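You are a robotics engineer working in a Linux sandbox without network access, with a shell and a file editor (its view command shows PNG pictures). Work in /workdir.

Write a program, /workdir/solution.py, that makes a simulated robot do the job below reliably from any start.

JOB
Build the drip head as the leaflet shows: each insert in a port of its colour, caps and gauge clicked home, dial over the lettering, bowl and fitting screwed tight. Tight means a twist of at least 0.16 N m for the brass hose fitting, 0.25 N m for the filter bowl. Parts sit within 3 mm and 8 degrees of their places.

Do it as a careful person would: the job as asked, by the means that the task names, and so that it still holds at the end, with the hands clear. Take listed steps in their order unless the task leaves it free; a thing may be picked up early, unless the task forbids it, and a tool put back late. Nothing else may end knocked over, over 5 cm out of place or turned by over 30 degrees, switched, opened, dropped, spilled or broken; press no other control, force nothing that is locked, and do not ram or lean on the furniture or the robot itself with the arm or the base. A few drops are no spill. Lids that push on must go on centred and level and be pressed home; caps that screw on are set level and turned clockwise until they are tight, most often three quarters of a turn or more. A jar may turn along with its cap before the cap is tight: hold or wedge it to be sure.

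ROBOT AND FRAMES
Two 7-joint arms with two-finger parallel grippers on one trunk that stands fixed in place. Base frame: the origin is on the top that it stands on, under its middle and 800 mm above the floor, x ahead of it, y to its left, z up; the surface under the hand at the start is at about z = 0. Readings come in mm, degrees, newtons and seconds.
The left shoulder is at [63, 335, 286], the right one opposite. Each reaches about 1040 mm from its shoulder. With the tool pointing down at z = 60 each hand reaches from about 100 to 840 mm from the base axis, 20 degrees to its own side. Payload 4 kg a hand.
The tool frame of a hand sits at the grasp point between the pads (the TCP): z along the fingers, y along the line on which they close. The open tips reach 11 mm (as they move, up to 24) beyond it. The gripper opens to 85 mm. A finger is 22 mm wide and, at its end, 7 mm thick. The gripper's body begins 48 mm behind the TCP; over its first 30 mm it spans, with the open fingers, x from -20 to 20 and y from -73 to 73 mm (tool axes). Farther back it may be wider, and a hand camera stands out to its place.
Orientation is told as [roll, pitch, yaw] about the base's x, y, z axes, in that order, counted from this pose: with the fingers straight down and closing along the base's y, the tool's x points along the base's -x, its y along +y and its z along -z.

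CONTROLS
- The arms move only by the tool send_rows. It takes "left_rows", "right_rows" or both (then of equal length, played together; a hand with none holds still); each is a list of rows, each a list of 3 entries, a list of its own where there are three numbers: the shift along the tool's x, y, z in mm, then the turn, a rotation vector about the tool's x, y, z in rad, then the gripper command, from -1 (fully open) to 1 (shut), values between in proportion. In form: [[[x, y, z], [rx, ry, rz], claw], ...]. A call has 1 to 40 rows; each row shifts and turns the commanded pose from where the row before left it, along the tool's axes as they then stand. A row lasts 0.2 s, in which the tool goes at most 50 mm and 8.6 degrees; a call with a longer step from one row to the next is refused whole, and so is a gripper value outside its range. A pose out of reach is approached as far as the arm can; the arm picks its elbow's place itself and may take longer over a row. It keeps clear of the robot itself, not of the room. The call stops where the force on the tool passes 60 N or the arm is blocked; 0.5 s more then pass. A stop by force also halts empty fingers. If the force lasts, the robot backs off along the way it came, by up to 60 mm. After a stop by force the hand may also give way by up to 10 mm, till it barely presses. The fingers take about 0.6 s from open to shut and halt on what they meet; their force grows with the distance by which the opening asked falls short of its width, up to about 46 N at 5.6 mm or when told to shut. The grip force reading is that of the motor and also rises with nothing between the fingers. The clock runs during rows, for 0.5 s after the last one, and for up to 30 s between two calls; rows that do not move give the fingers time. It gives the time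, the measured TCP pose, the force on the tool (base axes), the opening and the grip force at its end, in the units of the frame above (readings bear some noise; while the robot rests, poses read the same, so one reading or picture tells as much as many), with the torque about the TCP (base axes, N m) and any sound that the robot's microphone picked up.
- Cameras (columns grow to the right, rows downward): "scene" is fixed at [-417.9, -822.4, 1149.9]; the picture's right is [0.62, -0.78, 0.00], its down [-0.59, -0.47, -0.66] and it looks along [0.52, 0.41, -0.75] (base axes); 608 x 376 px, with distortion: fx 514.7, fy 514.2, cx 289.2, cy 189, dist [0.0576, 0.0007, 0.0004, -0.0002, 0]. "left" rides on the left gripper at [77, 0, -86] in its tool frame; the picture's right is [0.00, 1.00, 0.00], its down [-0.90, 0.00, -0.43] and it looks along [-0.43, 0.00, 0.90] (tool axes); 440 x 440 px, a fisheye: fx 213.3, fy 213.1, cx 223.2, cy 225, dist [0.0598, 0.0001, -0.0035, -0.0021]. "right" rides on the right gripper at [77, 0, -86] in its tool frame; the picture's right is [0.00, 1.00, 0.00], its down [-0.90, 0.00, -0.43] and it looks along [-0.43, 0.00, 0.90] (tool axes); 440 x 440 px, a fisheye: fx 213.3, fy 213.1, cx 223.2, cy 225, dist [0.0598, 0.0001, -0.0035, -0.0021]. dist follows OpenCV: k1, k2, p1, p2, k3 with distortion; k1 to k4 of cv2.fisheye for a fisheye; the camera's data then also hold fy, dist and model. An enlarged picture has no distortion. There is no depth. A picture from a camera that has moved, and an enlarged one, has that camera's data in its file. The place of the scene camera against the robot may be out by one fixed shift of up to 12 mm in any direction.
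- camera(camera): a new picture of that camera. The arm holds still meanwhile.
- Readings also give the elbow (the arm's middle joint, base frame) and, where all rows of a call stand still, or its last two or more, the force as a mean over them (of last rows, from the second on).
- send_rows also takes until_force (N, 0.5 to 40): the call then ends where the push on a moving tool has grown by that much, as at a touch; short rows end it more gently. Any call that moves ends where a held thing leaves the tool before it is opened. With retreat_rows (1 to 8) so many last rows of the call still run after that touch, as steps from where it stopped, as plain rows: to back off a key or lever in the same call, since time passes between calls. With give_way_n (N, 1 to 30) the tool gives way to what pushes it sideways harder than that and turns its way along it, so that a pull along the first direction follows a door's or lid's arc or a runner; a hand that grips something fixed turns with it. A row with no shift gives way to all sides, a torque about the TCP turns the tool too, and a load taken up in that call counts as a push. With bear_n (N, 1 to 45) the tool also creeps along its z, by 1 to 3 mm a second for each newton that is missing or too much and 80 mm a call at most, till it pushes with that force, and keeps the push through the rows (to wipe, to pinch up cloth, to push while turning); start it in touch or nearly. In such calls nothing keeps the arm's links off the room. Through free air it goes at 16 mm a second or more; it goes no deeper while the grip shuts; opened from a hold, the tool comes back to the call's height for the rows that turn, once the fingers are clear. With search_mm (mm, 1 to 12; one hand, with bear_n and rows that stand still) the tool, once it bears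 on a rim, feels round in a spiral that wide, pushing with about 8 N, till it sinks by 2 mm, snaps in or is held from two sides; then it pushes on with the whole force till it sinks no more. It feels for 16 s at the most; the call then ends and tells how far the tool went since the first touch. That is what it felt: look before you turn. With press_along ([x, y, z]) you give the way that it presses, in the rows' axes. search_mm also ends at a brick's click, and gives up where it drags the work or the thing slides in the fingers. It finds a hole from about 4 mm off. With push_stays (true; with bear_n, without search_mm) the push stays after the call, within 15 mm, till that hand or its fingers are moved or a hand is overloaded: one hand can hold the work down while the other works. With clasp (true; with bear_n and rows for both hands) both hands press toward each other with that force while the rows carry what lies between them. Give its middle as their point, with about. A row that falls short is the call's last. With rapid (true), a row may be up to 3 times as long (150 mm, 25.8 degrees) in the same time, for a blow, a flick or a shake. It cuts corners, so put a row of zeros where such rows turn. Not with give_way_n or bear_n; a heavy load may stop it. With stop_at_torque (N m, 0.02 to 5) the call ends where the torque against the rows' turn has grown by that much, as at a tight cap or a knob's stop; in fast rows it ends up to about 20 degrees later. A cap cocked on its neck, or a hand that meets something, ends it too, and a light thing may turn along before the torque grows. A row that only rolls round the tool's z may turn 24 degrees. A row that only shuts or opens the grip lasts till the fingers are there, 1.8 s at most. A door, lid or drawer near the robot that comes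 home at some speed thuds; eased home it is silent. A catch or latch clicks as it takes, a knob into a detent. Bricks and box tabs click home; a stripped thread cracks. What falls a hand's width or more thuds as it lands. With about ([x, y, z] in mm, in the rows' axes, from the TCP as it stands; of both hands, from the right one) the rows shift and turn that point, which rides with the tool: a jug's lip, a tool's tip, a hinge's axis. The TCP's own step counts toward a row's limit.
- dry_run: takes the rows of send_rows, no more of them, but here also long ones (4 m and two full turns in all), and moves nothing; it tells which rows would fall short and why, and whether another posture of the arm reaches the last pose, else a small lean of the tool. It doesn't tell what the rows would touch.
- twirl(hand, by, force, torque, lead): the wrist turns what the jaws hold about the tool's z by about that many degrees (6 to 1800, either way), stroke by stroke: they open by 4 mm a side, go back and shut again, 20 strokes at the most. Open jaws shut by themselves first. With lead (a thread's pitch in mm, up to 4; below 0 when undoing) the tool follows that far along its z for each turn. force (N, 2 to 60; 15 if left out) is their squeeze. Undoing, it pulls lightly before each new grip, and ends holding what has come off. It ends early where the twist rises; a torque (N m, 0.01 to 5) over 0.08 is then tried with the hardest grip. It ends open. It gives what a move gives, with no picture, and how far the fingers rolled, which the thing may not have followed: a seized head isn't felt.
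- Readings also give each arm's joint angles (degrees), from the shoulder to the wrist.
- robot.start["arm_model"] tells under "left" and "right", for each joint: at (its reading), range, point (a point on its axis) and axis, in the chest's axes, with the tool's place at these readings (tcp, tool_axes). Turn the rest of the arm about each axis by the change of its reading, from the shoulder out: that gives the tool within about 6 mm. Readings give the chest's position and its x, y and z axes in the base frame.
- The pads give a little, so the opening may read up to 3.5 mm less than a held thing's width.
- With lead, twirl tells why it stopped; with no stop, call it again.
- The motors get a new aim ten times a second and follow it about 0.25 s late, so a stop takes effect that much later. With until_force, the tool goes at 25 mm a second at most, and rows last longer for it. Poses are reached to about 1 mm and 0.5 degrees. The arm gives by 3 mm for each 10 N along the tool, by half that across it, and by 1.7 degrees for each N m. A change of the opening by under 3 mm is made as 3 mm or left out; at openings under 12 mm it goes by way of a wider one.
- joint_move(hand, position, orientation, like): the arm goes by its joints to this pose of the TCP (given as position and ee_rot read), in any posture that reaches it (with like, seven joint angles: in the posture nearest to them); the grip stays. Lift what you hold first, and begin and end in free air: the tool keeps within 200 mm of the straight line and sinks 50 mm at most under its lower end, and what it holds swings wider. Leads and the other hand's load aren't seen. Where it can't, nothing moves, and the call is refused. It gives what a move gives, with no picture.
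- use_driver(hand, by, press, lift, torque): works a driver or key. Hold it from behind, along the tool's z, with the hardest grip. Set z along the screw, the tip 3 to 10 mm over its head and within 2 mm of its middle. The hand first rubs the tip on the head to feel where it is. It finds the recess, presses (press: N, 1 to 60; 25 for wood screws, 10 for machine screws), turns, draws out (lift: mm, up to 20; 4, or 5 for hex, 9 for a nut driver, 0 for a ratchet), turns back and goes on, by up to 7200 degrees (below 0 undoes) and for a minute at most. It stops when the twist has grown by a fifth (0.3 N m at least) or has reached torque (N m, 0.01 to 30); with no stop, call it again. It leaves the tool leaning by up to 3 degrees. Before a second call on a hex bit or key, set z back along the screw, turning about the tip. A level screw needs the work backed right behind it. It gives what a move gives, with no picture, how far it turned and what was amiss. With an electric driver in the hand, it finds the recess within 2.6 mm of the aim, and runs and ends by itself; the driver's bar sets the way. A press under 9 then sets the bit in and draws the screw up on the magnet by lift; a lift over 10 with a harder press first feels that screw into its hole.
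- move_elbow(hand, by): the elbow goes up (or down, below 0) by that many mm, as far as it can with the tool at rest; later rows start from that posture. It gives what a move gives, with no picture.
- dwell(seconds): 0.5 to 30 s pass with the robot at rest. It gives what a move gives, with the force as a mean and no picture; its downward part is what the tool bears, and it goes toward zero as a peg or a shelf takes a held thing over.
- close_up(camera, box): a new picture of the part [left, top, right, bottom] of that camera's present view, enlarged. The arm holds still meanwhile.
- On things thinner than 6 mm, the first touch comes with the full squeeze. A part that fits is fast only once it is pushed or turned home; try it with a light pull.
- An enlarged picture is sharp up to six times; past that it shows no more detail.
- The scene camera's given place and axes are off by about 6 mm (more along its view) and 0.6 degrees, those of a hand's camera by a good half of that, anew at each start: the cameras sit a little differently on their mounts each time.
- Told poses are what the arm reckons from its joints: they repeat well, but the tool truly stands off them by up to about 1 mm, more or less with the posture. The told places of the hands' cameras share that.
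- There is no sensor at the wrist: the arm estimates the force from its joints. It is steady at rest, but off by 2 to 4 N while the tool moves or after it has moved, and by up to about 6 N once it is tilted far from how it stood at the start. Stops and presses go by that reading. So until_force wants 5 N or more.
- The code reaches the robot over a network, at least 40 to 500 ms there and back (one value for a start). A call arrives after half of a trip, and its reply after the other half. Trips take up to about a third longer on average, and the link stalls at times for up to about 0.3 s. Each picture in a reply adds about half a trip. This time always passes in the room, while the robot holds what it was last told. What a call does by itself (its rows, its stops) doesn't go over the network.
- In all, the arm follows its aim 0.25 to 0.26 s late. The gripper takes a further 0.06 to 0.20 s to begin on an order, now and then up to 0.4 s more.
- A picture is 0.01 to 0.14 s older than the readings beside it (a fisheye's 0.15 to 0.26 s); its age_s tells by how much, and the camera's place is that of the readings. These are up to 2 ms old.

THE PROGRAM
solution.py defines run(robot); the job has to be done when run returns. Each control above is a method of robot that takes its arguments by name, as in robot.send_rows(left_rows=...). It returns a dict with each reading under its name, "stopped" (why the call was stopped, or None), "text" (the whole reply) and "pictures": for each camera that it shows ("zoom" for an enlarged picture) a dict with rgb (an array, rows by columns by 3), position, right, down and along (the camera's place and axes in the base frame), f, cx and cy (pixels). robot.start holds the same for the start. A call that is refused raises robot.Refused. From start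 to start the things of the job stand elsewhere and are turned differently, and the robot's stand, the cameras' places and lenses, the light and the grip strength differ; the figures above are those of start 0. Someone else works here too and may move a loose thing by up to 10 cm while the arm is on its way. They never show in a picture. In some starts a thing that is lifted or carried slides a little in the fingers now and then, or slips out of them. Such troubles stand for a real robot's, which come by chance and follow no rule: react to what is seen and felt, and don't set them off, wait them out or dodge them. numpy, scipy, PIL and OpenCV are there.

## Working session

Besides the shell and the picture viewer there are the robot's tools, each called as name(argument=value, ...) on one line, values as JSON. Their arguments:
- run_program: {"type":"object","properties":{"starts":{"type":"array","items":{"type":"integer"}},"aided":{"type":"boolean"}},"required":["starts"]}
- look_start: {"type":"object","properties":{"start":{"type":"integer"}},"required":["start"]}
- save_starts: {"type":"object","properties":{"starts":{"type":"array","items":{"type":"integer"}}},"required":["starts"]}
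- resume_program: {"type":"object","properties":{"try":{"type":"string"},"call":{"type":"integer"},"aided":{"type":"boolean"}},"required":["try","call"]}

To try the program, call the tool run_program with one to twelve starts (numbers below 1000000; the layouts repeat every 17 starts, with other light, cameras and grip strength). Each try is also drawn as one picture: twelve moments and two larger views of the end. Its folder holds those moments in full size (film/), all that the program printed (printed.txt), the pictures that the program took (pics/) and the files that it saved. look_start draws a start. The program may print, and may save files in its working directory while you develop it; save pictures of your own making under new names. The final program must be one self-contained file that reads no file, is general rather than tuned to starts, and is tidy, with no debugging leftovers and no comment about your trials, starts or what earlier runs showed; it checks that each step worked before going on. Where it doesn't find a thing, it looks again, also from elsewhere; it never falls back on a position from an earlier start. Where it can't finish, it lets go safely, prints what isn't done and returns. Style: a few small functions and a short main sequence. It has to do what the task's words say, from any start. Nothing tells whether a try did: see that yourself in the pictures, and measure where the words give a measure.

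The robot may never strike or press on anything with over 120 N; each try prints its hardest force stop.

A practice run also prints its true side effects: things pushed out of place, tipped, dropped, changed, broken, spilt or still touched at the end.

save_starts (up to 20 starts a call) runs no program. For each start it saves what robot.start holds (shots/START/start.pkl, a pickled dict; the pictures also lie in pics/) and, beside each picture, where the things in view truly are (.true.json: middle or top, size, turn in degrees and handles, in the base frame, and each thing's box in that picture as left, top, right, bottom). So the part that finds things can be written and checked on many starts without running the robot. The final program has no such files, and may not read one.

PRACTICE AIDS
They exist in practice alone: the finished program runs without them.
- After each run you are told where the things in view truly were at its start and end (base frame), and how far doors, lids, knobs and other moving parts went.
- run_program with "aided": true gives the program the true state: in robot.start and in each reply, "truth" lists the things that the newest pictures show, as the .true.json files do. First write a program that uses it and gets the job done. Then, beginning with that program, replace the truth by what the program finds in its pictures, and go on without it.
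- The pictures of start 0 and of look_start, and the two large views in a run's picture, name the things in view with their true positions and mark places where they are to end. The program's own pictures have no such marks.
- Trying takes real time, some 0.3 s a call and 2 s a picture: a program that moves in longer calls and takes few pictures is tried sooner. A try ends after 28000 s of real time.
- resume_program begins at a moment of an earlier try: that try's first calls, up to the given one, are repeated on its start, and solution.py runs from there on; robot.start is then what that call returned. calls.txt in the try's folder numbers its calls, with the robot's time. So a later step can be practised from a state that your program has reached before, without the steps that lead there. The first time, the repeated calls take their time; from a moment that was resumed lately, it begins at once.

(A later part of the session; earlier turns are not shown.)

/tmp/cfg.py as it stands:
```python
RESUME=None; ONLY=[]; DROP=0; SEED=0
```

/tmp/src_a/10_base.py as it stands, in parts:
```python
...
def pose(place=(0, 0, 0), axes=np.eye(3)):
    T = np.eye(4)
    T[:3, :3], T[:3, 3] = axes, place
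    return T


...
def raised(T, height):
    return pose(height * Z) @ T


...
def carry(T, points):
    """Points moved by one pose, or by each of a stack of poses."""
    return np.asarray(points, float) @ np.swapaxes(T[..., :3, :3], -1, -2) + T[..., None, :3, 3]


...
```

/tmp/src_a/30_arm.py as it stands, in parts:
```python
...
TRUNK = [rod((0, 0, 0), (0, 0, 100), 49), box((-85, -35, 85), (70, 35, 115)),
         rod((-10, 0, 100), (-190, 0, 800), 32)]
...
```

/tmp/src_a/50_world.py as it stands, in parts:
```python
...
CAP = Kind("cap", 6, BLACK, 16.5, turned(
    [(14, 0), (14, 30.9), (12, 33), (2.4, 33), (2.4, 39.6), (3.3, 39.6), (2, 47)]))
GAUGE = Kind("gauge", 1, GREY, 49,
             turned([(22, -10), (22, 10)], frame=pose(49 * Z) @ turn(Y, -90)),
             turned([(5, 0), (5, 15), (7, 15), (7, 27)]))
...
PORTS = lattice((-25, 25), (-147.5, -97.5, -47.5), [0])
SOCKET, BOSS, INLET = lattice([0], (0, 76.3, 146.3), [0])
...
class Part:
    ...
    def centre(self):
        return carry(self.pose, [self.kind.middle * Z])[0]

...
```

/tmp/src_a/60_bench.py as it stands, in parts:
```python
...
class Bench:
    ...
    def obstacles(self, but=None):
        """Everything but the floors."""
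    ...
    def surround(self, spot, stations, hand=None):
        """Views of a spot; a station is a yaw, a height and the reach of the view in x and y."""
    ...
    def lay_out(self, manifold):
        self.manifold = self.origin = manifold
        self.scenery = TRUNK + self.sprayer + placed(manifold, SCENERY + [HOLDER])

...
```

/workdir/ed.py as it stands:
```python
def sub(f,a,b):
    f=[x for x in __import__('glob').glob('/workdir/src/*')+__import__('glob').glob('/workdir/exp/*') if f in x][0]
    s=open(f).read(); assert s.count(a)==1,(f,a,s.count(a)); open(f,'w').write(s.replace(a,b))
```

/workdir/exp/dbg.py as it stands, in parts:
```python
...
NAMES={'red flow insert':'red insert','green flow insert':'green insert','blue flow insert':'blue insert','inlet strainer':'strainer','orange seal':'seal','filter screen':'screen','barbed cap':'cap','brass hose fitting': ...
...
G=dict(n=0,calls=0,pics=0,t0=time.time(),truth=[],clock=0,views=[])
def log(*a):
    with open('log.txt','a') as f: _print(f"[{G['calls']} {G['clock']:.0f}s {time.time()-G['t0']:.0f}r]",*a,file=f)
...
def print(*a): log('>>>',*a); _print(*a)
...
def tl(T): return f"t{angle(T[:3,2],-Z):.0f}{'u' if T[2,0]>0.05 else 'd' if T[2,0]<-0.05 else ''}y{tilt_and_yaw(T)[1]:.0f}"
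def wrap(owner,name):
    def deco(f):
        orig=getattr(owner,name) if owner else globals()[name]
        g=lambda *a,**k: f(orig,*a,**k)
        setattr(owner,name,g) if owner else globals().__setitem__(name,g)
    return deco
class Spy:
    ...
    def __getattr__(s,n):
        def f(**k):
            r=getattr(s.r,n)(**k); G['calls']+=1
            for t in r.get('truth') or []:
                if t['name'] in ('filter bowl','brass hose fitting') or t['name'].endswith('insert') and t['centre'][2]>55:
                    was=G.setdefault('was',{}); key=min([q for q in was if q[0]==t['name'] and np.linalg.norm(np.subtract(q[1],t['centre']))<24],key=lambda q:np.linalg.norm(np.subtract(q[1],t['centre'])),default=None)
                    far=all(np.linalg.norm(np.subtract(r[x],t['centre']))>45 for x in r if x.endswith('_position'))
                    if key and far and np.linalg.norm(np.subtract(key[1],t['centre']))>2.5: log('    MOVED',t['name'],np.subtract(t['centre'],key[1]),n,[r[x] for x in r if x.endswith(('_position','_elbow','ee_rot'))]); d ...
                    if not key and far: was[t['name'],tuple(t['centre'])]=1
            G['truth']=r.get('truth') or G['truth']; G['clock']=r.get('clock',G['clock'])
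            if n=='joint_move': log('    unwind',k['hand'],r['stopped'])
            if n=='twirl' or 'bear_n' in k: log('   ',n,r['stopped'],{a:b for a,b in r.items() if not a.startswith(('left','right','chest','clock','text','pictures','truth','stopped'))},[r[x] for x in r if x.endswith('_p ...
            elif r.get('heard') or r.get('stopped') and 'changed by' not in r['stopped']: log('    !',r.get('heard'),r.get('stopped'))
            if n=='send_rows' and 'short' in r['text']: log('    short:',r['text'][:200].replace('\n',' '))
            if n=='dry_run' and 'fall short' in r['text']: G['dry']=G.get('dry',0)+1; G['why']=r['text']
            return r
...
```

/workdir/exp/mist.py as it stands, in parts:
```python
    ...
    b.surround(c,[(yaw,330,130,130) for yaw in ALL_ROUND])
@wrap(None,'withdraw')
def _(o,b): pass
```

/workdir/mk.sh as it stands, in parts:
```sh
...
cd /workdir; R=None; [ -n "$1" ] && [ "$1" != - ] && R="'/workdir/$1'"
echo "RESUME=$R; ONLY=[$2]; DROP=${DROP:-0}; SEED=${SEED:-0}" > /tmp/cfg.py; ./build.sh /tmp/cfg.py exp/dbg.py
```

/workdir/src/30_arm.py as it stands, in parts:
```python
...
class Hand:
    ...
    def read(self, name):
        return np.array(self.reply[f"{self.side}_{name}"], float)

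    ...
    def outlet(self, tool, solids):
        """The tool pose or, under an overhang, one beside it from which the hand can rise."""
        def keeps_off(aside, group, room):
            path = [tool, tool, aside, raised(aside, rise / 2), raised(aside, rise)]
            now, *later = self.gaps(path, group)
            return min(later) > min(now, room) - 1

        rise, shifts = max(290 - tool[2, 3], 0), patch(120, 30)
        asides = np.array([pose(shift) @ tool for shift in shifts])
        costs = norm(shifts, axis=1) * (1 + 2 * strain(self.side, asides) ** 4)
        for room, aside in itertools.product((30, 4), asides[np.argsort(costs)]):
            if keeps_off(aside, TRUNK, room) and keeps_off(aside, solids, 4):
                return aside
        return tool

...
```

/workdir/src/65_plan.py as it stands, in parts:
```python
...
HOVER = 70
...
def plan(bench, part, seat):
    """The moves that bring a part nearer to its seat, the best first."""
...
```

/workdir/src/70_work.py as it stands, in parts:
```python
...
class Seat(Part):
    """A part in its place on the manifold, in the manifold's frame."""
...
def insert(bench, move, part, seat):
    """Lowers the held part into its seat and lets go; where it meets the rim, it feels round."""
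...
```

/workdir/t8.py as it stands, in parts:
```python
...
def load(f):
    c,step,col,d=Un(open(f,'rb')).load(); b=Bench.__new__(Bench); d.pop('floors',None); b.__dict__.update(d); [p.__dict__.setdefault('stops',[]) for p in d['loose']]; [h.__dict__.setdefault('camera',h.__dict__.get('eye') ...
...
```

```bash
cd /workdir && cat > /tmp/p.py <<'E'
import sys; sys.path.insert(0,'/workdir')
from ed import sub
sub('30_','''        for room, aside in itertools.product((30, 4), asides[np.argsort(costs)]):
            if keeps_off(aside, TRUNK, room) and keeps_off(aside, solids, 4):
''','''        for (wide, room), aside in itertools.product([(30, 10), (4, 4)], asides[np.argsort(costs)]):
            if keeps_off(aside, TRUNK, wide) and keeps_off(aside, solids, room):
''')
s=open('exp/dbg.py').read()
s=s.replace("log('    short:',r['text'][:200].replace('\\n',' '))","log('    short:',[l[:200] for l in r['text'].split('\\n') if 'short' in l])")
s+='''
@wrap(None,'withdraw')
def _(o,b):
    o(b); G['truth']=[]; b.surround(b.manifold[:3,3],[(45,300,110,210)])
    for seat in b.fitted:
        T=b.manifold@seat.pose; c=carry(T,[seat.kind.height/2*Z])[0]; L=[t for t in G['truth'] if NAMES.get(t['name'])==seat.kind.name]
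        t=min(L,key=lambda t:norm(c-t['centre']),default=None)
        if not t or norm(c-t['centre'])>2.5 or seat.kind is GAUGE: log('FINAL',seat.kind.name,t and (c-t['centre'],t.get('tilt'),t.get('turn')))
    o(b)
'''
open('exp/dbg.py','w').write(s)
E
python3 /tmp/p.py; awk 'length>100' src/*.py; cat > t48.py <<'E'
from t8 import *
b=load('exp/b34.pkl'); b.lay_out(b.origin); S=b.obstacles()+b.floors
for p in b.loose:
    ms=plan(b,p,Seat(p.kind,PORTS[1] if p.kind is CAP or 'insert' in p.kind.name else INLET)) if p.kind is not GAUGE and p.centre[0]<260 else []
    for m in ms[:1]:
        T=p.pose@m.hold.tool; h=m.hand; h.asked=m.hold.width+2*m.hold.room; t=time.time(); H=T@pose(-HOVER*Z)
        print(p.kind.name,p.centre.round(),m.purpose,h.side,round(m.cost,1),tl(T),(h.outlet(H,S)-H)[:2,3],(h.outlet(raised(T,50),b.obstacles(p)+b.floors)-T)[:2,3],f'{time.time()-t:.1f}s')
E
timeout 500 python3 t48.py; python3 -c "
import json,glob
f=glob.glob('/workdir/shots/38/**/*scene*.true.json',recursive=True)[0]; j=json.load(open(f)); print((j if isinstance(j,list) else j['things'])[0])"
```

```text
red insert [ 249. -427.   27.] seat left 3.0 t20uy105 [0. 0.] [0. 0.] 0.0s
green insert [ 191. -523.   14.] seat right 4.4 t30dy45 [0. 0.] [0. 0.] 0.0s
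red insert [ 214. -479.   27.] seat right 3.9 t30dy-150 [0. 0.] [0. 0.] 0.0s
fitting [180. 211.  17.] lay right 11.1 t0y-162 [0. 0.] [0. 0.] 0.0s
screen [204. -17.  38.] seat left 0.7 t0y-0 [0. 0.] [0. 0.] 0.0s
cap [ 206. -241.   29.] seat left 1.9 t0y-180 [0. 0.] [0. 0.] 0.0s
cap [ 160. -463.   14.] stand right 12.8 t42uy-23 [-30.   0.] [0. 0.] 0.0s
cap [ 258. -378.   27.] seat right 5.1 t51uy-95 [0. 0.] [0. 0.] 0.0s
cap [ 135. -515.   14.] lay right 14.2 t30uy8 [0. 0.] [0. 0.] 0.0s
cap [ 103. -425.   14.] seat right 6.3 t50uy23 [0. 0.] [  0. -30.] 0.0s
cap [ 179. -568.   14.] lay right 14.3 t20uy-122 [0. 0.] [0. 0.] 0.0s
strainer [244.  94.  27.] seat left 2.0 t0y75 [0. 0.] [0. 0.] 0.0s
{'name': 'red flow insert', 'centre': [278.0, -411.0, 27.0], 'size': [14.0, 14.0, 28.0], 'yaw': -23.0, 'tilt': 0, 'foot_top_z': [13.0, 41.0], 'box': [336, 229, 343, 240]}
```

```bash
cd /workdir && ls && wc -l src/*.py && cat mk.sh build.sh && grep -n "turn" exp/dbg.py
```

```text
__pycache__
build.sh
calib.pkl
cloud.pkl
d1.py
d2.py
d3.py
d4.py
d5.py
d6.py
d7.py
d8.py
d9.py
ed.py
exp
found0.pkl
found1.pkl
found10.pkl
found2.pkl
found3.pkl
found4.pkl
found5.pkl
found6.pkl
found7.pkl
found8.pkl
found9.pkl
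g0.py
g1.pkl
g1.py
g2.pkl
g2.py
g3.pkl
g3.py
g4.pkl
g4.py
g5.py
g6.py
geo_files.json
geofit.py
lay.py
lg.sh
lib0.py
mk.sh
montage.py
o0.txt
o1.txt
offl.py
p.out
pics
rp.py
runs
sh.py
shots
solution.py
solution_042.py
src
src_029
src_038
src_041
src_042
src_045
start0
t1.py
t10.py
t11.py
t12.py
t13.py
t14.py
t15.py
t16.py
t17.py
t18.py
t19.py
t2.py
t20.py
t21.py
t22.py
t23.py
t24.py
t25.py
t26.py
t27.py
t28.py
t29.py
t3.py
t30.py
t31.py
t32.py
t33.py
t34.py
t35.py
t36.py
t37.py
t38.py
t39.py
t4.py
t40.py
t41.py
t42.py
t46.py
t47.py
t48.py
t5.py
t6.py
t7.py
t8.py
t9.py
tools.py
v
zs.py
zv.py
  119 src/10_base.py
   65 src/20_outline.py
  305 src/30_arm.py
  169 src/40_sight.py
  141 src/50_world.py
  239 src/55_find.py
  219 src/60_bench.py
  225 src/65_plan.py
  372 src/70_work.py
   58 src/80_main.py
 1912 total
#!/bin/bash
# usage: mk.sh [state.pkl|-] [steps]   (development build with tracing)
cd /workdir; R=None; [ -n "$1" ] && [ "$1" != - ] && R="'/workdir/$1'"
echo "RESUME=$R; ONLY=[$2]; DROP=${DROP:-0}; SEED=${SEED:-0}" > /tmp/cfg.py; ./build.sh /tmp/cfg.py exp/dbg.py
#!/bin/bash
# usage: build.sh main.py  (concatenates the numbered sources and the given main)
cd /workdir; cat src/[1-8]*.py "$@" > solution.py; python3 -m py_compile solution.py
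15:    def persistent_id(s,o): return ('k',o.name) if isinstance(o,Kind) else ('r',0) if isinstance(o,Spy) else ('c',o.__name__) if isinstance(o,type) and o.__name__ in ('Bench','Hand','Part','Seat') else None
17:    def persistent_load(s,p): return [k for k in KINDS if k.name==p[1]][0] if p[0]=='k' else G['robot'] if p[0]=='r' else globals()[p[1]]
22:    if not L: return ''
23:    d,t=min(L,key=lambda x:x[0]); return f"err {c-t['centre']} tilt {t.get('tilt')}"
28:    G['n']+=1; cv2.putText(im,f"{G['n']} {tag}",(3,14),0,0.5,(0,255,255),1); cv2.imwrite(f"d{G['n']:03d}.jpg",im,[1,92]); return f"#{G['n']}"
29:def tl(T): return f"t{angle(T[:3,2],-Z):.0f}{'u' if T[2,0]>0.05 else 'd' if T[2,0]<-0.05 else ''}y{tilt_and_yaw(T)[1]:.0f}"
35:    return deco
53:            return r
54:        return f
57:    return angle(a,c)*np.sign(np.cross(c,a)@o), e[2]-h.read('elbow')[2], w[2]
66:    return r
71:    return r
74:    G['view']=o(h,p); return G['view']
78:    log('sprayer',len(views),r and (F[:3,3]-place,rotvec(F)[2]),*[shot('sprayer',v,[(Shape(*[turned([(26,0),(26,105)],frame=pose((0,y,0))) for y in (-17,17)],turned([(8,44),(8,58)],frame=pose(212*Z)@turn(X,90))),F@pose(-95*Z),(0,0,255))] if r else []) for v in views[:2]]); return r
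90:    if not m: log('  noway',len(moves),G['dry'],moves[0].purpose,moves[0].hand.side,tl(part.pose@moves[0].hold.tool),G.get('why','')[:130] if G['dry'] else ''); return m
91:    log(f"{part.kind.name} {part.centre} {m.purpose} {m.hand.side} cost {m.cost:.1f} (#{moves.index(m)}, dry {G['dry']}) {tl(part.pose@m.hold.tool)} > {tl(m.goals[0]@m.hold.tool)} w{m.hold.width} r{m.hold.room}"); return m
94:    G['seen']=o(*a); return G['seen']
98:    try: e=o(b,h,part,views); return e
103:    log(f"  held {p.score:.2f} slid {(carry(p.pose,c)-carry(T,c))[0]@h[:3,:3]} rot {rotvec(p.pose@np.linalg.inv(T))@h[:3,:3]} op {view.hand.read('opening')}",terr(kind,p.pose),shot('held',view,[(kind.shape,p.pose,(0,0,255))])); return p
110:    log(f"  refit {r} {np.round(np.array(sc)*100)} by {(carry(b.manifold,[place])-carry(old,[place]))[0][:2]} at {carry(b.manifold,[place])[0][:2]} yaw {rotvec(b.manifold)[2]:.2f}",views and shot('refit',views[-1],[(G['sh'][0],b.manifold,(0,255,255))],G['sh'][3])); return r
113:    p=h.pose[:3,3]; r=o(h,shift,*a); log(f"  feel {r} went {(h.pose[:3,3]-p)@unit(shift):.1f}/{np.linalg.norm(shift):.0f} side {h.pose[:3,3]-p-unit(shift)*((h.pose[:3,3]-p)@unit(shift))} F {h.read('force')}"); return r
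119:    T=b.manifold@seat.pose; log('  seated',r,len(views),np.round(np.array(sc)*100),f'z{seat.pose[2,3]:.1f} a{angle(seat.pose[:3,2],Z):.0f}' if seat.kind is SEAL else '',terr(seat.kind,T),shot('seated',views[0],[(seat.kind.shape,T,(0,0,255))])); return r
126:        return r
128:    try: return o(*a)
132:    r=o(b,seat,**a); log('  screw',r,terr(seat.kind,b.manifold@pose(seat.place+seat.home*Z))); return r
135:    G['dry']=0; G['seat']=b,seat; h,T=o(b,hands,seat,*a,**k); log('  over',seat.kind.name,h.side,tl(T),'dry',G['dry']); return h,T
139:    return G['colours']
166:        return o(h,*path,step=step)
170:        try: return o(b)
184:    r=o(h,p); open('sides.txt','a').write(f"{G['calls']} {h.side} {h.read('opening')}\n"); return r
189:    try: g=o(b,m,part,h); return g
202:        if not t or norm(c-t['centre'])>2.5 or seat.kind is GAUGE: log('FINAL',seat.kind.name,t and (c-t['centre'],t.get('tilt'),t.get('turn')))
```

```bash
cd /workdir && sed -i "s/t.get('turn')/t.get('yaw')/" exp/dbg.py && ./mk.sh - && wc solution.py && cat src/10_base.py src/20_outline.py src/30_arm.py
```

```text
  2116  12762 104265 solution.py
"""Builds the drip head of the leaflet with two arms and their hand cameras.

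Lengths are in mm and angles in degrees. A pose is a 4x4 matrix in the base frame. A part's
own frame has its origin in the middle of its foot and z along its axis.
"""
import contextlib
import functools
import itertools

import cv2
import numpy as np
from numpy.linalg import inv, norm
from scipy import ndimage, optimize
from scipy.spatial.transform import Rotation

X, Y, Z = np.eye(3)
FLAT = X + Y


class Trouble(Exception):
    """A step did not work out."""


# ---------------------------------------------------------------- geometry

def unit(v):
    return v / np.maximum(norm(v, axis=-1, keepdims=True), 1e-9)


def pose(place=(0, 0, 0), axes=np.eye(3)):
    T = np.eye(4)
    T[:3, :3], T[:3, 3] = axes, place
    return T


def turn(axis, degrees=1.0):
    return pose(axes=Rotation.from_rotvec(np.multiply(axis, degrees), degrees=True).as_matrix())


def rotvec(T):
    return Rotation.from_matrix(T[:3, :3]).as_rotvec(degrees=True)


def raised(T, height):
    return pose(height * Z) @ T


def pivoted(T, frame, axis, angles):
    """The pose T, turned by each of the angles about an axis of another frame."""
    return [frame @ turn(axis, a) @ inv(frame) @ T for a in angles]


def carry(T, points):
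    """Points moved by one pose, or by each of a stack of poses."""
    return np.asarray(points, float) @ np.swapaxes(T[..., :3, :3], -1, -2) + T[..., None, :3, 3]


def angle(a, b):
    return np.degrees(np.arccos(np.clip(np.sum(unit(a) * unit(b), axis=-1), -1, 1)))


def compass(direction):
    """The angle of a direction about z, counted from x."""
    return np.degrees(np.arctan2(direction[..., 1], direction[..., 0]))


def swing(a, b):
    """The shortest turn that takes direction a to direction b."""
    return turn(unit(np.cross(a, b)), angle(a, b))


def lattice(xs, ys, zs):
    return np.array(list(itertools.product(xs, ys, zs)), float)


def patch(reach, step):
    """A level square of points round the origin."""
    line = np.arange(-reach, reach + step / 2, step)
    return lattice(line, line, [0])


def rectangle(x, y, heights):
    """The corners of a rectangle of those half sizes round the z axis, at each of the heights."""
    return lattice((-x, x), (-y, y), heights)


def rod(start, end, radius):
    """A solid cylinder: its pose, radius and half length."""
    start, end = np.array(start, float), np.array(end, float)
    way = end - start
    return (pose((start + end) / 2) @ swing(Z, way if way[2] >= 0 else -way),
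            np.array([radius, norm(way) / 2]))


def box(low, high):
    """A solid box: its pose and half sizes."""
    return pose(np.add(low, high) / 2), np.subtract(high, low) / 2


def placed(T, solids):
    return [(T @ frame, half) for frame, half in solids]


def distance(points, solids):
    """The signed distance from each point to the nearest of the solids."""
    flat = points.reshape(-1, 3).T
    nearest = np.full(flat.shape[1], 1e3)
    for frame, half in solids:
        local = frame[:3, :3].T @ flat - (frame[:3, 3] @ frame[:3, :3])[:, None]
        if len(half) == 2:
            local = np.array([np.sqrt(local[0] ** 2 + local[1] ** 2), local[2]])
        over = np.abs(local) - half[:, None]
        gaps = np.sqrt((np.maximum(over, 0) ** 2).sum(0)) + np.minimum(over.max(0), 0)
        nearest = np.minimum(nearest, gaps)
    return nearest.reshape(points.shape[:-1])


def nearby(solids, points, margin):
    return [solid for solid in solids if distance(points, [solid]).min() < margin]


# ---------------------------------------------------------------- shapes and their outlines

def turned(profile, rings=(), frame=np.eye(4)):
    """A turned piece: its pose, its profile of (radius, z) from the foot up, and further rings."""
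    return frame, profile, rings


def circle(radius, z, spacing):
    a = np.linspace(0, 2 * np.pi, max(int(2 * np.pi * radius / spacing), 4), endpoint=False)
    out = np.stack([np.cos(a), np.sin(a), 0 * a], -1)
    return np.array([radius * out + z * Z, np.cross(Z, out)])


def contour(profile, rings, eye, spacing):
    """Points and tangents on a turned piece's silhouette, sharp creases and further rings."""
    closed = np.array([(0, profile[0][1]), *profile, (0, profile[-1][1])])
    faces = unit(np.diff(closed, axis=0))[:, ::-1] * (1, -1)
    lines = [circle(r, z, spacing) for r, z in rings]
    for (r, z), below, above in zip(profile, faces, faces[1:]):
        ring = circle(r, z, spacing)
        sight = np.stack([ring[0, :, :2] @ eye[:2] / r - r, eye[2] - ring[0, :, 2]], -1)
        fronts = (sight @ below > 0).astype(int) + (sight @ above > 0)
        lines.append(ring[:, (fronts == 1) | (fronts == 2) & (r > 9 and below @ above < 0.5)])
    for (r0, z0), (r1, z1) in zip(profile, profile[1:]):
        length = np.hypot(r1 - r0, z1 - z0)
        if z1 > z0 and length > 4:
            lean = (r0 + (r1 - r0) / (z1 - z0) * (eye[2] - z0)) / max(np.hypot(*eye[:2]), 1e-6)
            t = np.linspace(0.1, 0.9, int(length / spacing) + 2)[:, None]
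            for side in (-1, 1) if abs(lean) < 1 else ():
                a = np.arctan2(eye[1], eye[0]) + side * np.arccos(lean)
                out = np.array([np.cos(a), np.sin(a), 0])
                start, end = r0 * out + z0 * Z, r1 * out + z1 * Z
                lines.append([start + t * (end - start), unit(end - start) + 0 * t])
    return np.concatenate(lines, axis=1)


def hidden(points, eye, solids, steps=np.geomspace(1, 300, 40)):
    """For each point, whether one of the solids lies between it and the eye."""
    way = eye - points
    steps = np.minimum(np.array(steps)[:, None], norm(way, axis=-1) - 30)
    rays = points + steps[..., None] * unit(way)
    if len(solids) > 8 and len(points):
        solids = nearby(solids, rays.mean(1), norm(points - points.mean(0), axis=1).max())
    return distance(rays, solids).min(0) < -0.2


class Shape:
    """A thing made of turned pieces."""

    def __init__(self, *pieces):
        self.pieces = pieces
        self.solids = [(frame @ pose((z0 + z1) / 2 * Z), np.array([min(r0, r1), (z1 - z0) / 2]))
                       for frame, profile, _ in pieces
                       for (r0, z0), (r1, z1) in zip(profile, profile[1:]) if z1 > z0]

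    def outline(self, eye, spacing):
        """The points and tangents of the edges that an eye sees; all in the shape's own frame."""
        lines = []
        for frame, profile, rings in self.pieces:
            points, tangents = contour(profile, rings, carry(inv(frame), [eye])[0], spacing)
            lines.append([carry(frame, points), tangents @ frame[:3, :3].T])
        lines = np.concatenate(lines, axis=1)
        return lines[:, ~hidden(lines[0], eye, self.solids, (1, 2, 4, 8, 14, 22, 32, 45))]
# ---------------------------------------------------------------- the robot

DOWN = turn(Y, 180)
SHOULDERS = {"left": np.array([60., 330., 286.]), "right": np.array([60., -330., 286.])}
UPPER_ARM, FOREARM, WRIST_TO_TCP = 421, 314, 310
EASY_POSTURE = [-60, 13, 0, 85, 0, 82, -30]
FULL_OPENING = 85.0
SIGHT = np.array([-0.61, 0, 0.79])  # from the hand's camera to a held part, in the tool's axes
TRUNK = [rod((0, 0, 0), (0, 0, 100), 49), box((-85, -35, 85), (70, 35, 115)),
         rod((-10, 0, 100), (-190, 0, 800), 32)]
TRUNK += [rod(s * FLAT, s + (0, 0, 50), 49) for s in SHOULDERS.values()]
TRUNK += [rod(s - (0, 0, 60), s + (0, 0, 50), 66) for s in SHOULDERS.values()]


def tip_reach(opening):
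    """How far the finger tips stand out beyond the TCP."""
    return np.sqrt(57.15 ** 2 - (opening / 2 - 5.5) ** 2) - 33.15


def finger_points(opening):
    """Points on the two fingers, in the tool's frame."""
    inner, tip = opening / 2, tip_reach(opening)
    one = np.vstack([lattice(np.linspace(-11, 11, 5), (inner, inner + 7), [tip]),
                     lattice((-11, 0, 11), (inner, inner + 7), tip - np.array([9, 18, 28, 37])),
                     lattice((-8, 8), [inner + 13], tip - np.array([7, 17, 27, 37]))])
    return np.vstack([one, one * (1, -1, 1)])


def finger_solids(opening):
    """The fingers, their links and the palm as boxes that hide what is behind them."""
    inner, tip = opening / 2, tip_reach(opening)
    one = [box((-11.5, inner - 0.3, tip - 38), (11.5, inner + 8, tip + 0.5)),
           box((-9, inner, tip - 38), (9, inner + 14, tip - 5)),
           box((-18, inner - 2, tip - 100), (18, inner + 33, tip - 37))]
    return one + placed(turn(Z, 180), one) + [box((-21, -42, -100), (21, 42, -47))]


def body_points(opening):
    """Points on the rest of the hand, its camera and the wrist, in the tool's frame."""
    inner, tip = opening / 2, tip_reach(opening)
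    knuckle, hinge = np.array([inner + 32, tip - 45]), np.array([62 + inner / 4, tip - 95])
    link = [(x, side * y, z) for y, z in np.linspace(knuckle, hinge, 5)
            for x in (-17, 0, 17) for side in (-1, 1)]
    ring = np.radians(np.arange(0, 360, 30))
    profile = (38, 100), (38, 130), (39, 165), (39, 200), (42, 240), (55, 280), (58, 325)
    wrist = [(r * np.cos(a), r * np.sin(a), -z) for a in ring for r, z in profile]
    return np.vstack([link, wrist,
                      lattice((-14, 14), (-inner - 16, -inner, inner, inner + 16), [tip - 42]),
                      lattice((-20, 20), (-28, -10, 10, 28), (-48, -65, -82)),
                      lattice([63], (-13, 0, 13), [-93]), lattice([85], (-13, 0, 13), [-83]),
                      lattice([98], (-13, 0, 13), [-106]),
                      lattice((-54, -32), (-16, 0, 16), (-83, -119)),
                      lattice((50, 77), (-45, -22, 0, 22, 45), (-130, -168))])


def clearance(tools, points, solids):
    """For each tool pose, the least gap between points on the hand and the solids."""
    points = carry(tools, points)
    return distance(points, nearby(solids, points.reshape(-1, 3)[::13], 50)).min(-1)


def forearm(side, tools, swivel=0):
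    """For each tool pose, the wrist and the elbow, which is up or swung aside by the swivel."""
    shoulder, wrist = SHOULDERS[side], tools[..., :3, 3] - WRIST_TO_TCP * tools[..., :3, 2]
    out, span = unit(wrist - shoulder), norm(wrist - shoulder, axis=-1, keepdims=True)
    middle = (span ** 2 + UPPER_ARM ** 2 - FOREARM ** 2) / (2 * span)
    rise = np.sqrt(np.maximum(UPPER_ARM ** 2 - middle ** 2, 0))
    aside = unit(np.cross(out, Z))
    up = unit(np.cross(aside, out) + np.tan(np.radians(swivel)) * aside)
    return wrist, shoulder + middle * out + rise * up


def forearm_gap(side, tools, solids, swivels=(-35, 0, 35)):
    """For each tool pose, the least gap between the forearm and the solids."""
    points = np.vstack([np.linspace(*forearm(side, tools, swivel), 7) for swivel in swivels])
    return distance(points, nearby(solids, points[:3], 150)).min(0) - 50


def strain(side, tools):
    """For each tool pose, how near the arm comes to its limits: 0 at ease, 1 at a limit."""
    wrist, elbow = forearm(side, tools)
    out = wrist - SHOULDERS[side]
    span, behind = norm(out, axis=-1), -out[..., 0] / 60 - 0.5
    roll = angle(tools[..., :3, 1], np.cross(out, Z))
    return np.max([(300 - span) / 50, (span - 660) / 66, behind, (roll - 145) / 30,
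                   (angle(wrist - elbow, tools[..., :3, 2]) - 85) / 27, 0 * span], axis=0)


def tilt_and_yaw(tool):
    """The inverse of `tool_pose`."""
    tilt = swing(-Z, tool[:3, 2])
    return rotvec(tilt), rotvec(tilt.T @ pose(axes=tool[:3, :3]) @ DOWN)[2]


def tool_pose(place, yaw=0.0, tilt=(0, 0, 0)):
    """The tool pointing down, turned by the yaw and then tilted by a rotation vector."""
    return pose(place) @ turn(tilt) @ turn(Z, yaw) @ DOWN


def camera_pose(picture):
    u, _, v = np.linalg.svd(np.column_stack([picture[axis] for axis in ("right", "down", "along")]))
    return pose(picture["position"], u @ v)


class Hand:
    """One arm: its commanded pose, its last readings and its camera's correction."""

    def __init__(self, robot, side):
        self.robot, self.side = robot, side
        self.asked = FULL_OPENING
        self.mount = np.eye(4)
        self.load = np.zeros((0, 3))
        self.failures = []
        self.bearing = self.clicked = False
        self.aim = np.eye(4)
        self.note(robot.start)
        self.lens = robot.start["pictures"][side]
        self.camera = inv(self.pose) @ camera_pose(self.lens)

    def note(self, reply, touching=False):
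        """Takes in a reply; the aim follows the arm where the two have parted."""
        self.reply = reply
        self.clicked |= "snap" in reply.get("heard", "")
        angles = Rotation.from_euler("xyz", self.read("ee_rot"), degrees=True)
        self.pose = pose(self.read("position"), angles.as_matrix()) @ DOWN
        off = inv(self.aim) @ self.pose
        parted = norm(off[:3, 3]) > 2.0 or norm(rotvec(off)) > 1.2
        if reply["stopped"] or (parted and not touching):
            self.aim = self.pose
        return reply

    def read(self, name):
        return np.array(self.reply[f"{self.side}_{name}"], float)

    def rows(self, path, step, step_turn=8.0, step_down=16.0):
        """The rows that lead from the present aim through the poses."""
        rows, now = [], self.aim
        for goal in path:
            leg = inv(now) @ goal
            spin = rotvec(leg)
            count = 1 + int(max(norm(leg[:3, 3]) / step, norm(spin) / step_turn,
                                (now - goal)[2, 3] / step_down))
            for k in range(count):
                shift = turn(spin, k / count)[:3, :3].T @ leg[:3, 3] / count
                rows.append([shift.tolist(), np.radians(spin / count).tolist(),
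                             1 - 2 * self.asked / FULL_OPENING])
            now = goal
        return rows

    def send(self, path, step=40.0, touching=False, **options):
        """Moves through the poses; tells why the move stopped early, if it did."""
        rows, self.aim = self.rows(path, step), path[-1]
        for first in range(0, len(rows), 40):
            reply = self.robot.send_rows(**{f"{self.side}_rows": rows[first:first + 40]}, **options)
            if reply["stopped"]:
                break
        return self.note(reply, touching)["stopped"]

    def move(self, *path, step=40.0):
        """Moves through free air."""
        stopped = self.send(path + path[-1:], step)
        if stopped and "left the tool" in stopped and not len(self.load):
            stopped = self.send(path + path[-1:], step)
        if stopped:
            raise Trouble(f"the {self.side} arm was stopped: {stopped}")

    def settle(self, goal):
        """Moves to a pose and makes up for what the arm lags behind its aim."""
        self.move(goal, step=15)
        for _ in range(2):
            miss = goal[:3, 3] - self.pose[:3, 3]
            if norm(miss[:2]) > 0.4:
                self.move(pose(miss) @ self.aim)

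    def feel(self, shift, force=7):
        """Moves slowly until it touches something; tells whether it did."""
        stopped = self.send([pose(shift) @ self.aim] * 2, step=4, until_force=force)
        if stopped and "left the tool" in stopped and len(self.load):
            raise Trouble(f"the part slipped out of the {self.side} hand")
        return bool(stopped)

    def grip(self, opening):
        """Drives the fingers to an opening; tells the one at which they stop."""
        self.asked = float(np.clip(opening, 0, FULL_OPENING))
        self.send([self.aim], touching=True)
        return self.read("opening")

    def reaches(self, path):
        rows = self.rows(path, 4000, 170, 4000)
        return "fall short" not in self.robot.dry_run(**{f"{self.side}_rows": rows})["text"]

    def look(self, points):
        """An enlarged picture that takes in the points."""
        local = carry(inv(self.pose @ self.camera @ self.mount), points)
        bent = np.radians(angle(local, Z))[:, None]
        bent *= 1 + self.lens["dist"][0] * bent ** 2
        pixels = self.lens["f"] * bent * unit(local[:, :2]) + (self.lens["cx"], self.lens["cy"])
        size = len(self.lens["rgb"])
        half = np.clip(np.ptp(pixels, axis=0).max() / 2, size / 12, size / 3)
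        middle = np.clip((pixels.min(0) + pixels.max(0)) / 2, half, size - half)
        bounds = np.concatenate([middle - half, middle + half]).round().astype(int)
        reply = self.robot.close_up(camera=self.side, box=bounds.tolist())
        return View(reply["pictures"]["zoom"], self)

    @property
    def twisted(self):
        """Whether the arm has drifted into a posture that leaves its joints little room."""
        return (abs(self.read("joint angles")[[0, 2, 4]]) > (135, 95, 125)).any()

    def raise_elbow(self):
        """Brings the elbow back up if the arm has let it sink."""
        sunk = forearm(self.side, self.pose)[1][2] - self.read("elbow")[2]
        if sunk > 25:
            with contextlib.suppress(self.robot.Refused):
                self.note(self.robot.move_elbow(hand=self.side, by=sunk))

    def unwind(self, place, yaw):
        """Goes by the joints to a pose in free air, in the arm's easy posture."""
        for _ in range(6):
            with contextlib.suppress(self.robot.Refused):
                self.note(self.robot.joint_move(hand=self.side, position=place,
                                                orientation=[0, 0, yaw], like=EASY_POSTURE))
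                self.aim = self.pose
                return

    def solids(self):
        """The arm as an obstacle to the other one."""
        tip, elbow = self.pose[:3, 3], self.read("elbow")
        wrist = tip - WRIST_TO_TCP * self.pose[:3, 2]
        return [rod(SHOULDERS[self.side], elbow, 55), rod(elbow, wrist, 55), rod(wrist, tip, 90)]

    def crossings(self, start, goal, height, bulge):
        """Ways between two poses at a height, round the shoulder; the least wound one first."""
        shoulder = SHOULDERS[self.side]
        ends = np.array([start[:3, 3], goal[:3, 3]]) - shoulder
        radius, bearing = np.hypot(*ends.T[:2]), compass(ends)
        (tilt0, yaw0), (tilt1, yaw1) = tilt_and_yaw(start), tilt_and_yaw(goal)
        sense = 1 if self.side == "left" else -1
        wound = sense * self.read("joint angles")[[4, 6]].sum() + bearing[1] - bearing[0]
        spin = (yaw1 - yaw0 + 180) % 360 - 180
        for spin in sorted((spin, spin - 360, spin + 360), key=lambda s: abs(wound - s))[:2]:
            path = []
            for t in np.linspace(0, 1, 9):
                place = (1 - t) * ends[0] + t * ends[1] + bulge * np.sin(np.pi * t) * X
                place[:2] *= max(1, min(*radius, 260) / np.hypot(*place[:2]))
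                place += shoulder
                place[2] = max(place[2], height)
                path.append(tool_pose(place, yaw0 + t * spin, (1 - t) * tilt0 + t * tilt1))
            yield [start, *path, goal]

    def gaps(self, path, solids):
        """For each leg of a path, the least gap between the arm, with its load, and the solids."""
        tools = np.array([pose((1 - t) * a[:3, 3] + t * b[:3, 3], b[:3, :3])
                          for a, b in zip(path, path[1:]) for t in np.arange(1, 7) / 6])
        points = np.vstack([finger_points(self.asked)[::4], body_points(self.asked), self.load])
        gaps = np.minimum(clearance(tools, points, solids), forearm_gap(self.side, tools, solids))
        return gaps.reshape(-1, 6).min(1)

    def outlet(self, tool, solids):
        """The tool pose or, under an overhang, one beside it from which the hand can rise."""
        def keeps_off(aside, group, room):
            path = [tool, tool, aside, raised(aside, rise / 2), raised(aside, rise)]
            now, *later = self.gaps(path, group)
            return min(later) > min(now, room) - 1

        rise, shifts = max(290 - tool[2, 3], 0), patch(120, 30)
        asides = np.array([pose(shift) @ tool for shift in shifts])
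        costs = norm(shifts, axis=1) * (1 + 2 * strain(self.side, asides) ** 4)
        for (wide, room), aside in itertools.product([(30, 10), (4, 4)], asides[np.argsort(costs)]):
            if keeps_off(aside, TRUNK, wide) and keeps_off(aside, solids, room):
                return aside
        return tool

    def travel(self, goal, solids, then=()):
        """Goes over the solids to a pose, if those in `then` are in reach from there.

        Roomy ways are preferred to tight ones, and low ones to high ones. Tells whether it arrived.
        """
        self.raise_elbow()
        first, last = self.outlet(self.aim, solids), self.outlet(goal, solids)
        start = min(self.gaps([first, first], solids).min(), 2) - 2
        heights = np.unique(np.maximum(min(self.aim[2, 3], goal[2, 3]), (0, 150, 200, 260, 340)))
        rooms = (12, np.inf), (5, 12)
        for (least, most), height, bulge in itertools.product(rooms, heights, (0, 70)):
            for path in self.crossings(first, last, height, bulge):
                up, *across, down, aside = self.gaps(path + [goal], solids)
                across.extend(forearm_gap(self.side, np.array(path[2:-1]), solids, (-65, 65)))
                if (up > start and least < min(across) <= most and min(down, aside) > 0
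                        and self.reaches([*path, goal, *then])):
                    self.follow([*path, goal])
                    return np.allclose(self.aim, goal, atol=(0.04, 0.04, 0.04, 5))
        return False

    def follow(self, path):
        """Moves along a way; the elbow is raised at its end, and before the wrist goes low."""
        low = forearm(self.side, path[-1])[0][2] < 330
        for stretch in (path[:-2], path[-2:]) if low else [path]:
            self.move(*stretch)
            self.raise_elbow()

    def wariness(self, tools):
        """For each tool pose, how much it is like those in which the hand has had trouble."""
        apart = norm(tools[:, None] - np.reshape(self.failures, (-1, 4, 4)), axis=2)
        alike = apart < (0.6, 0.6, 0.4, 40)
        return (alike[..., 3] + 3 * alike.all(-1)).sum(1)
```

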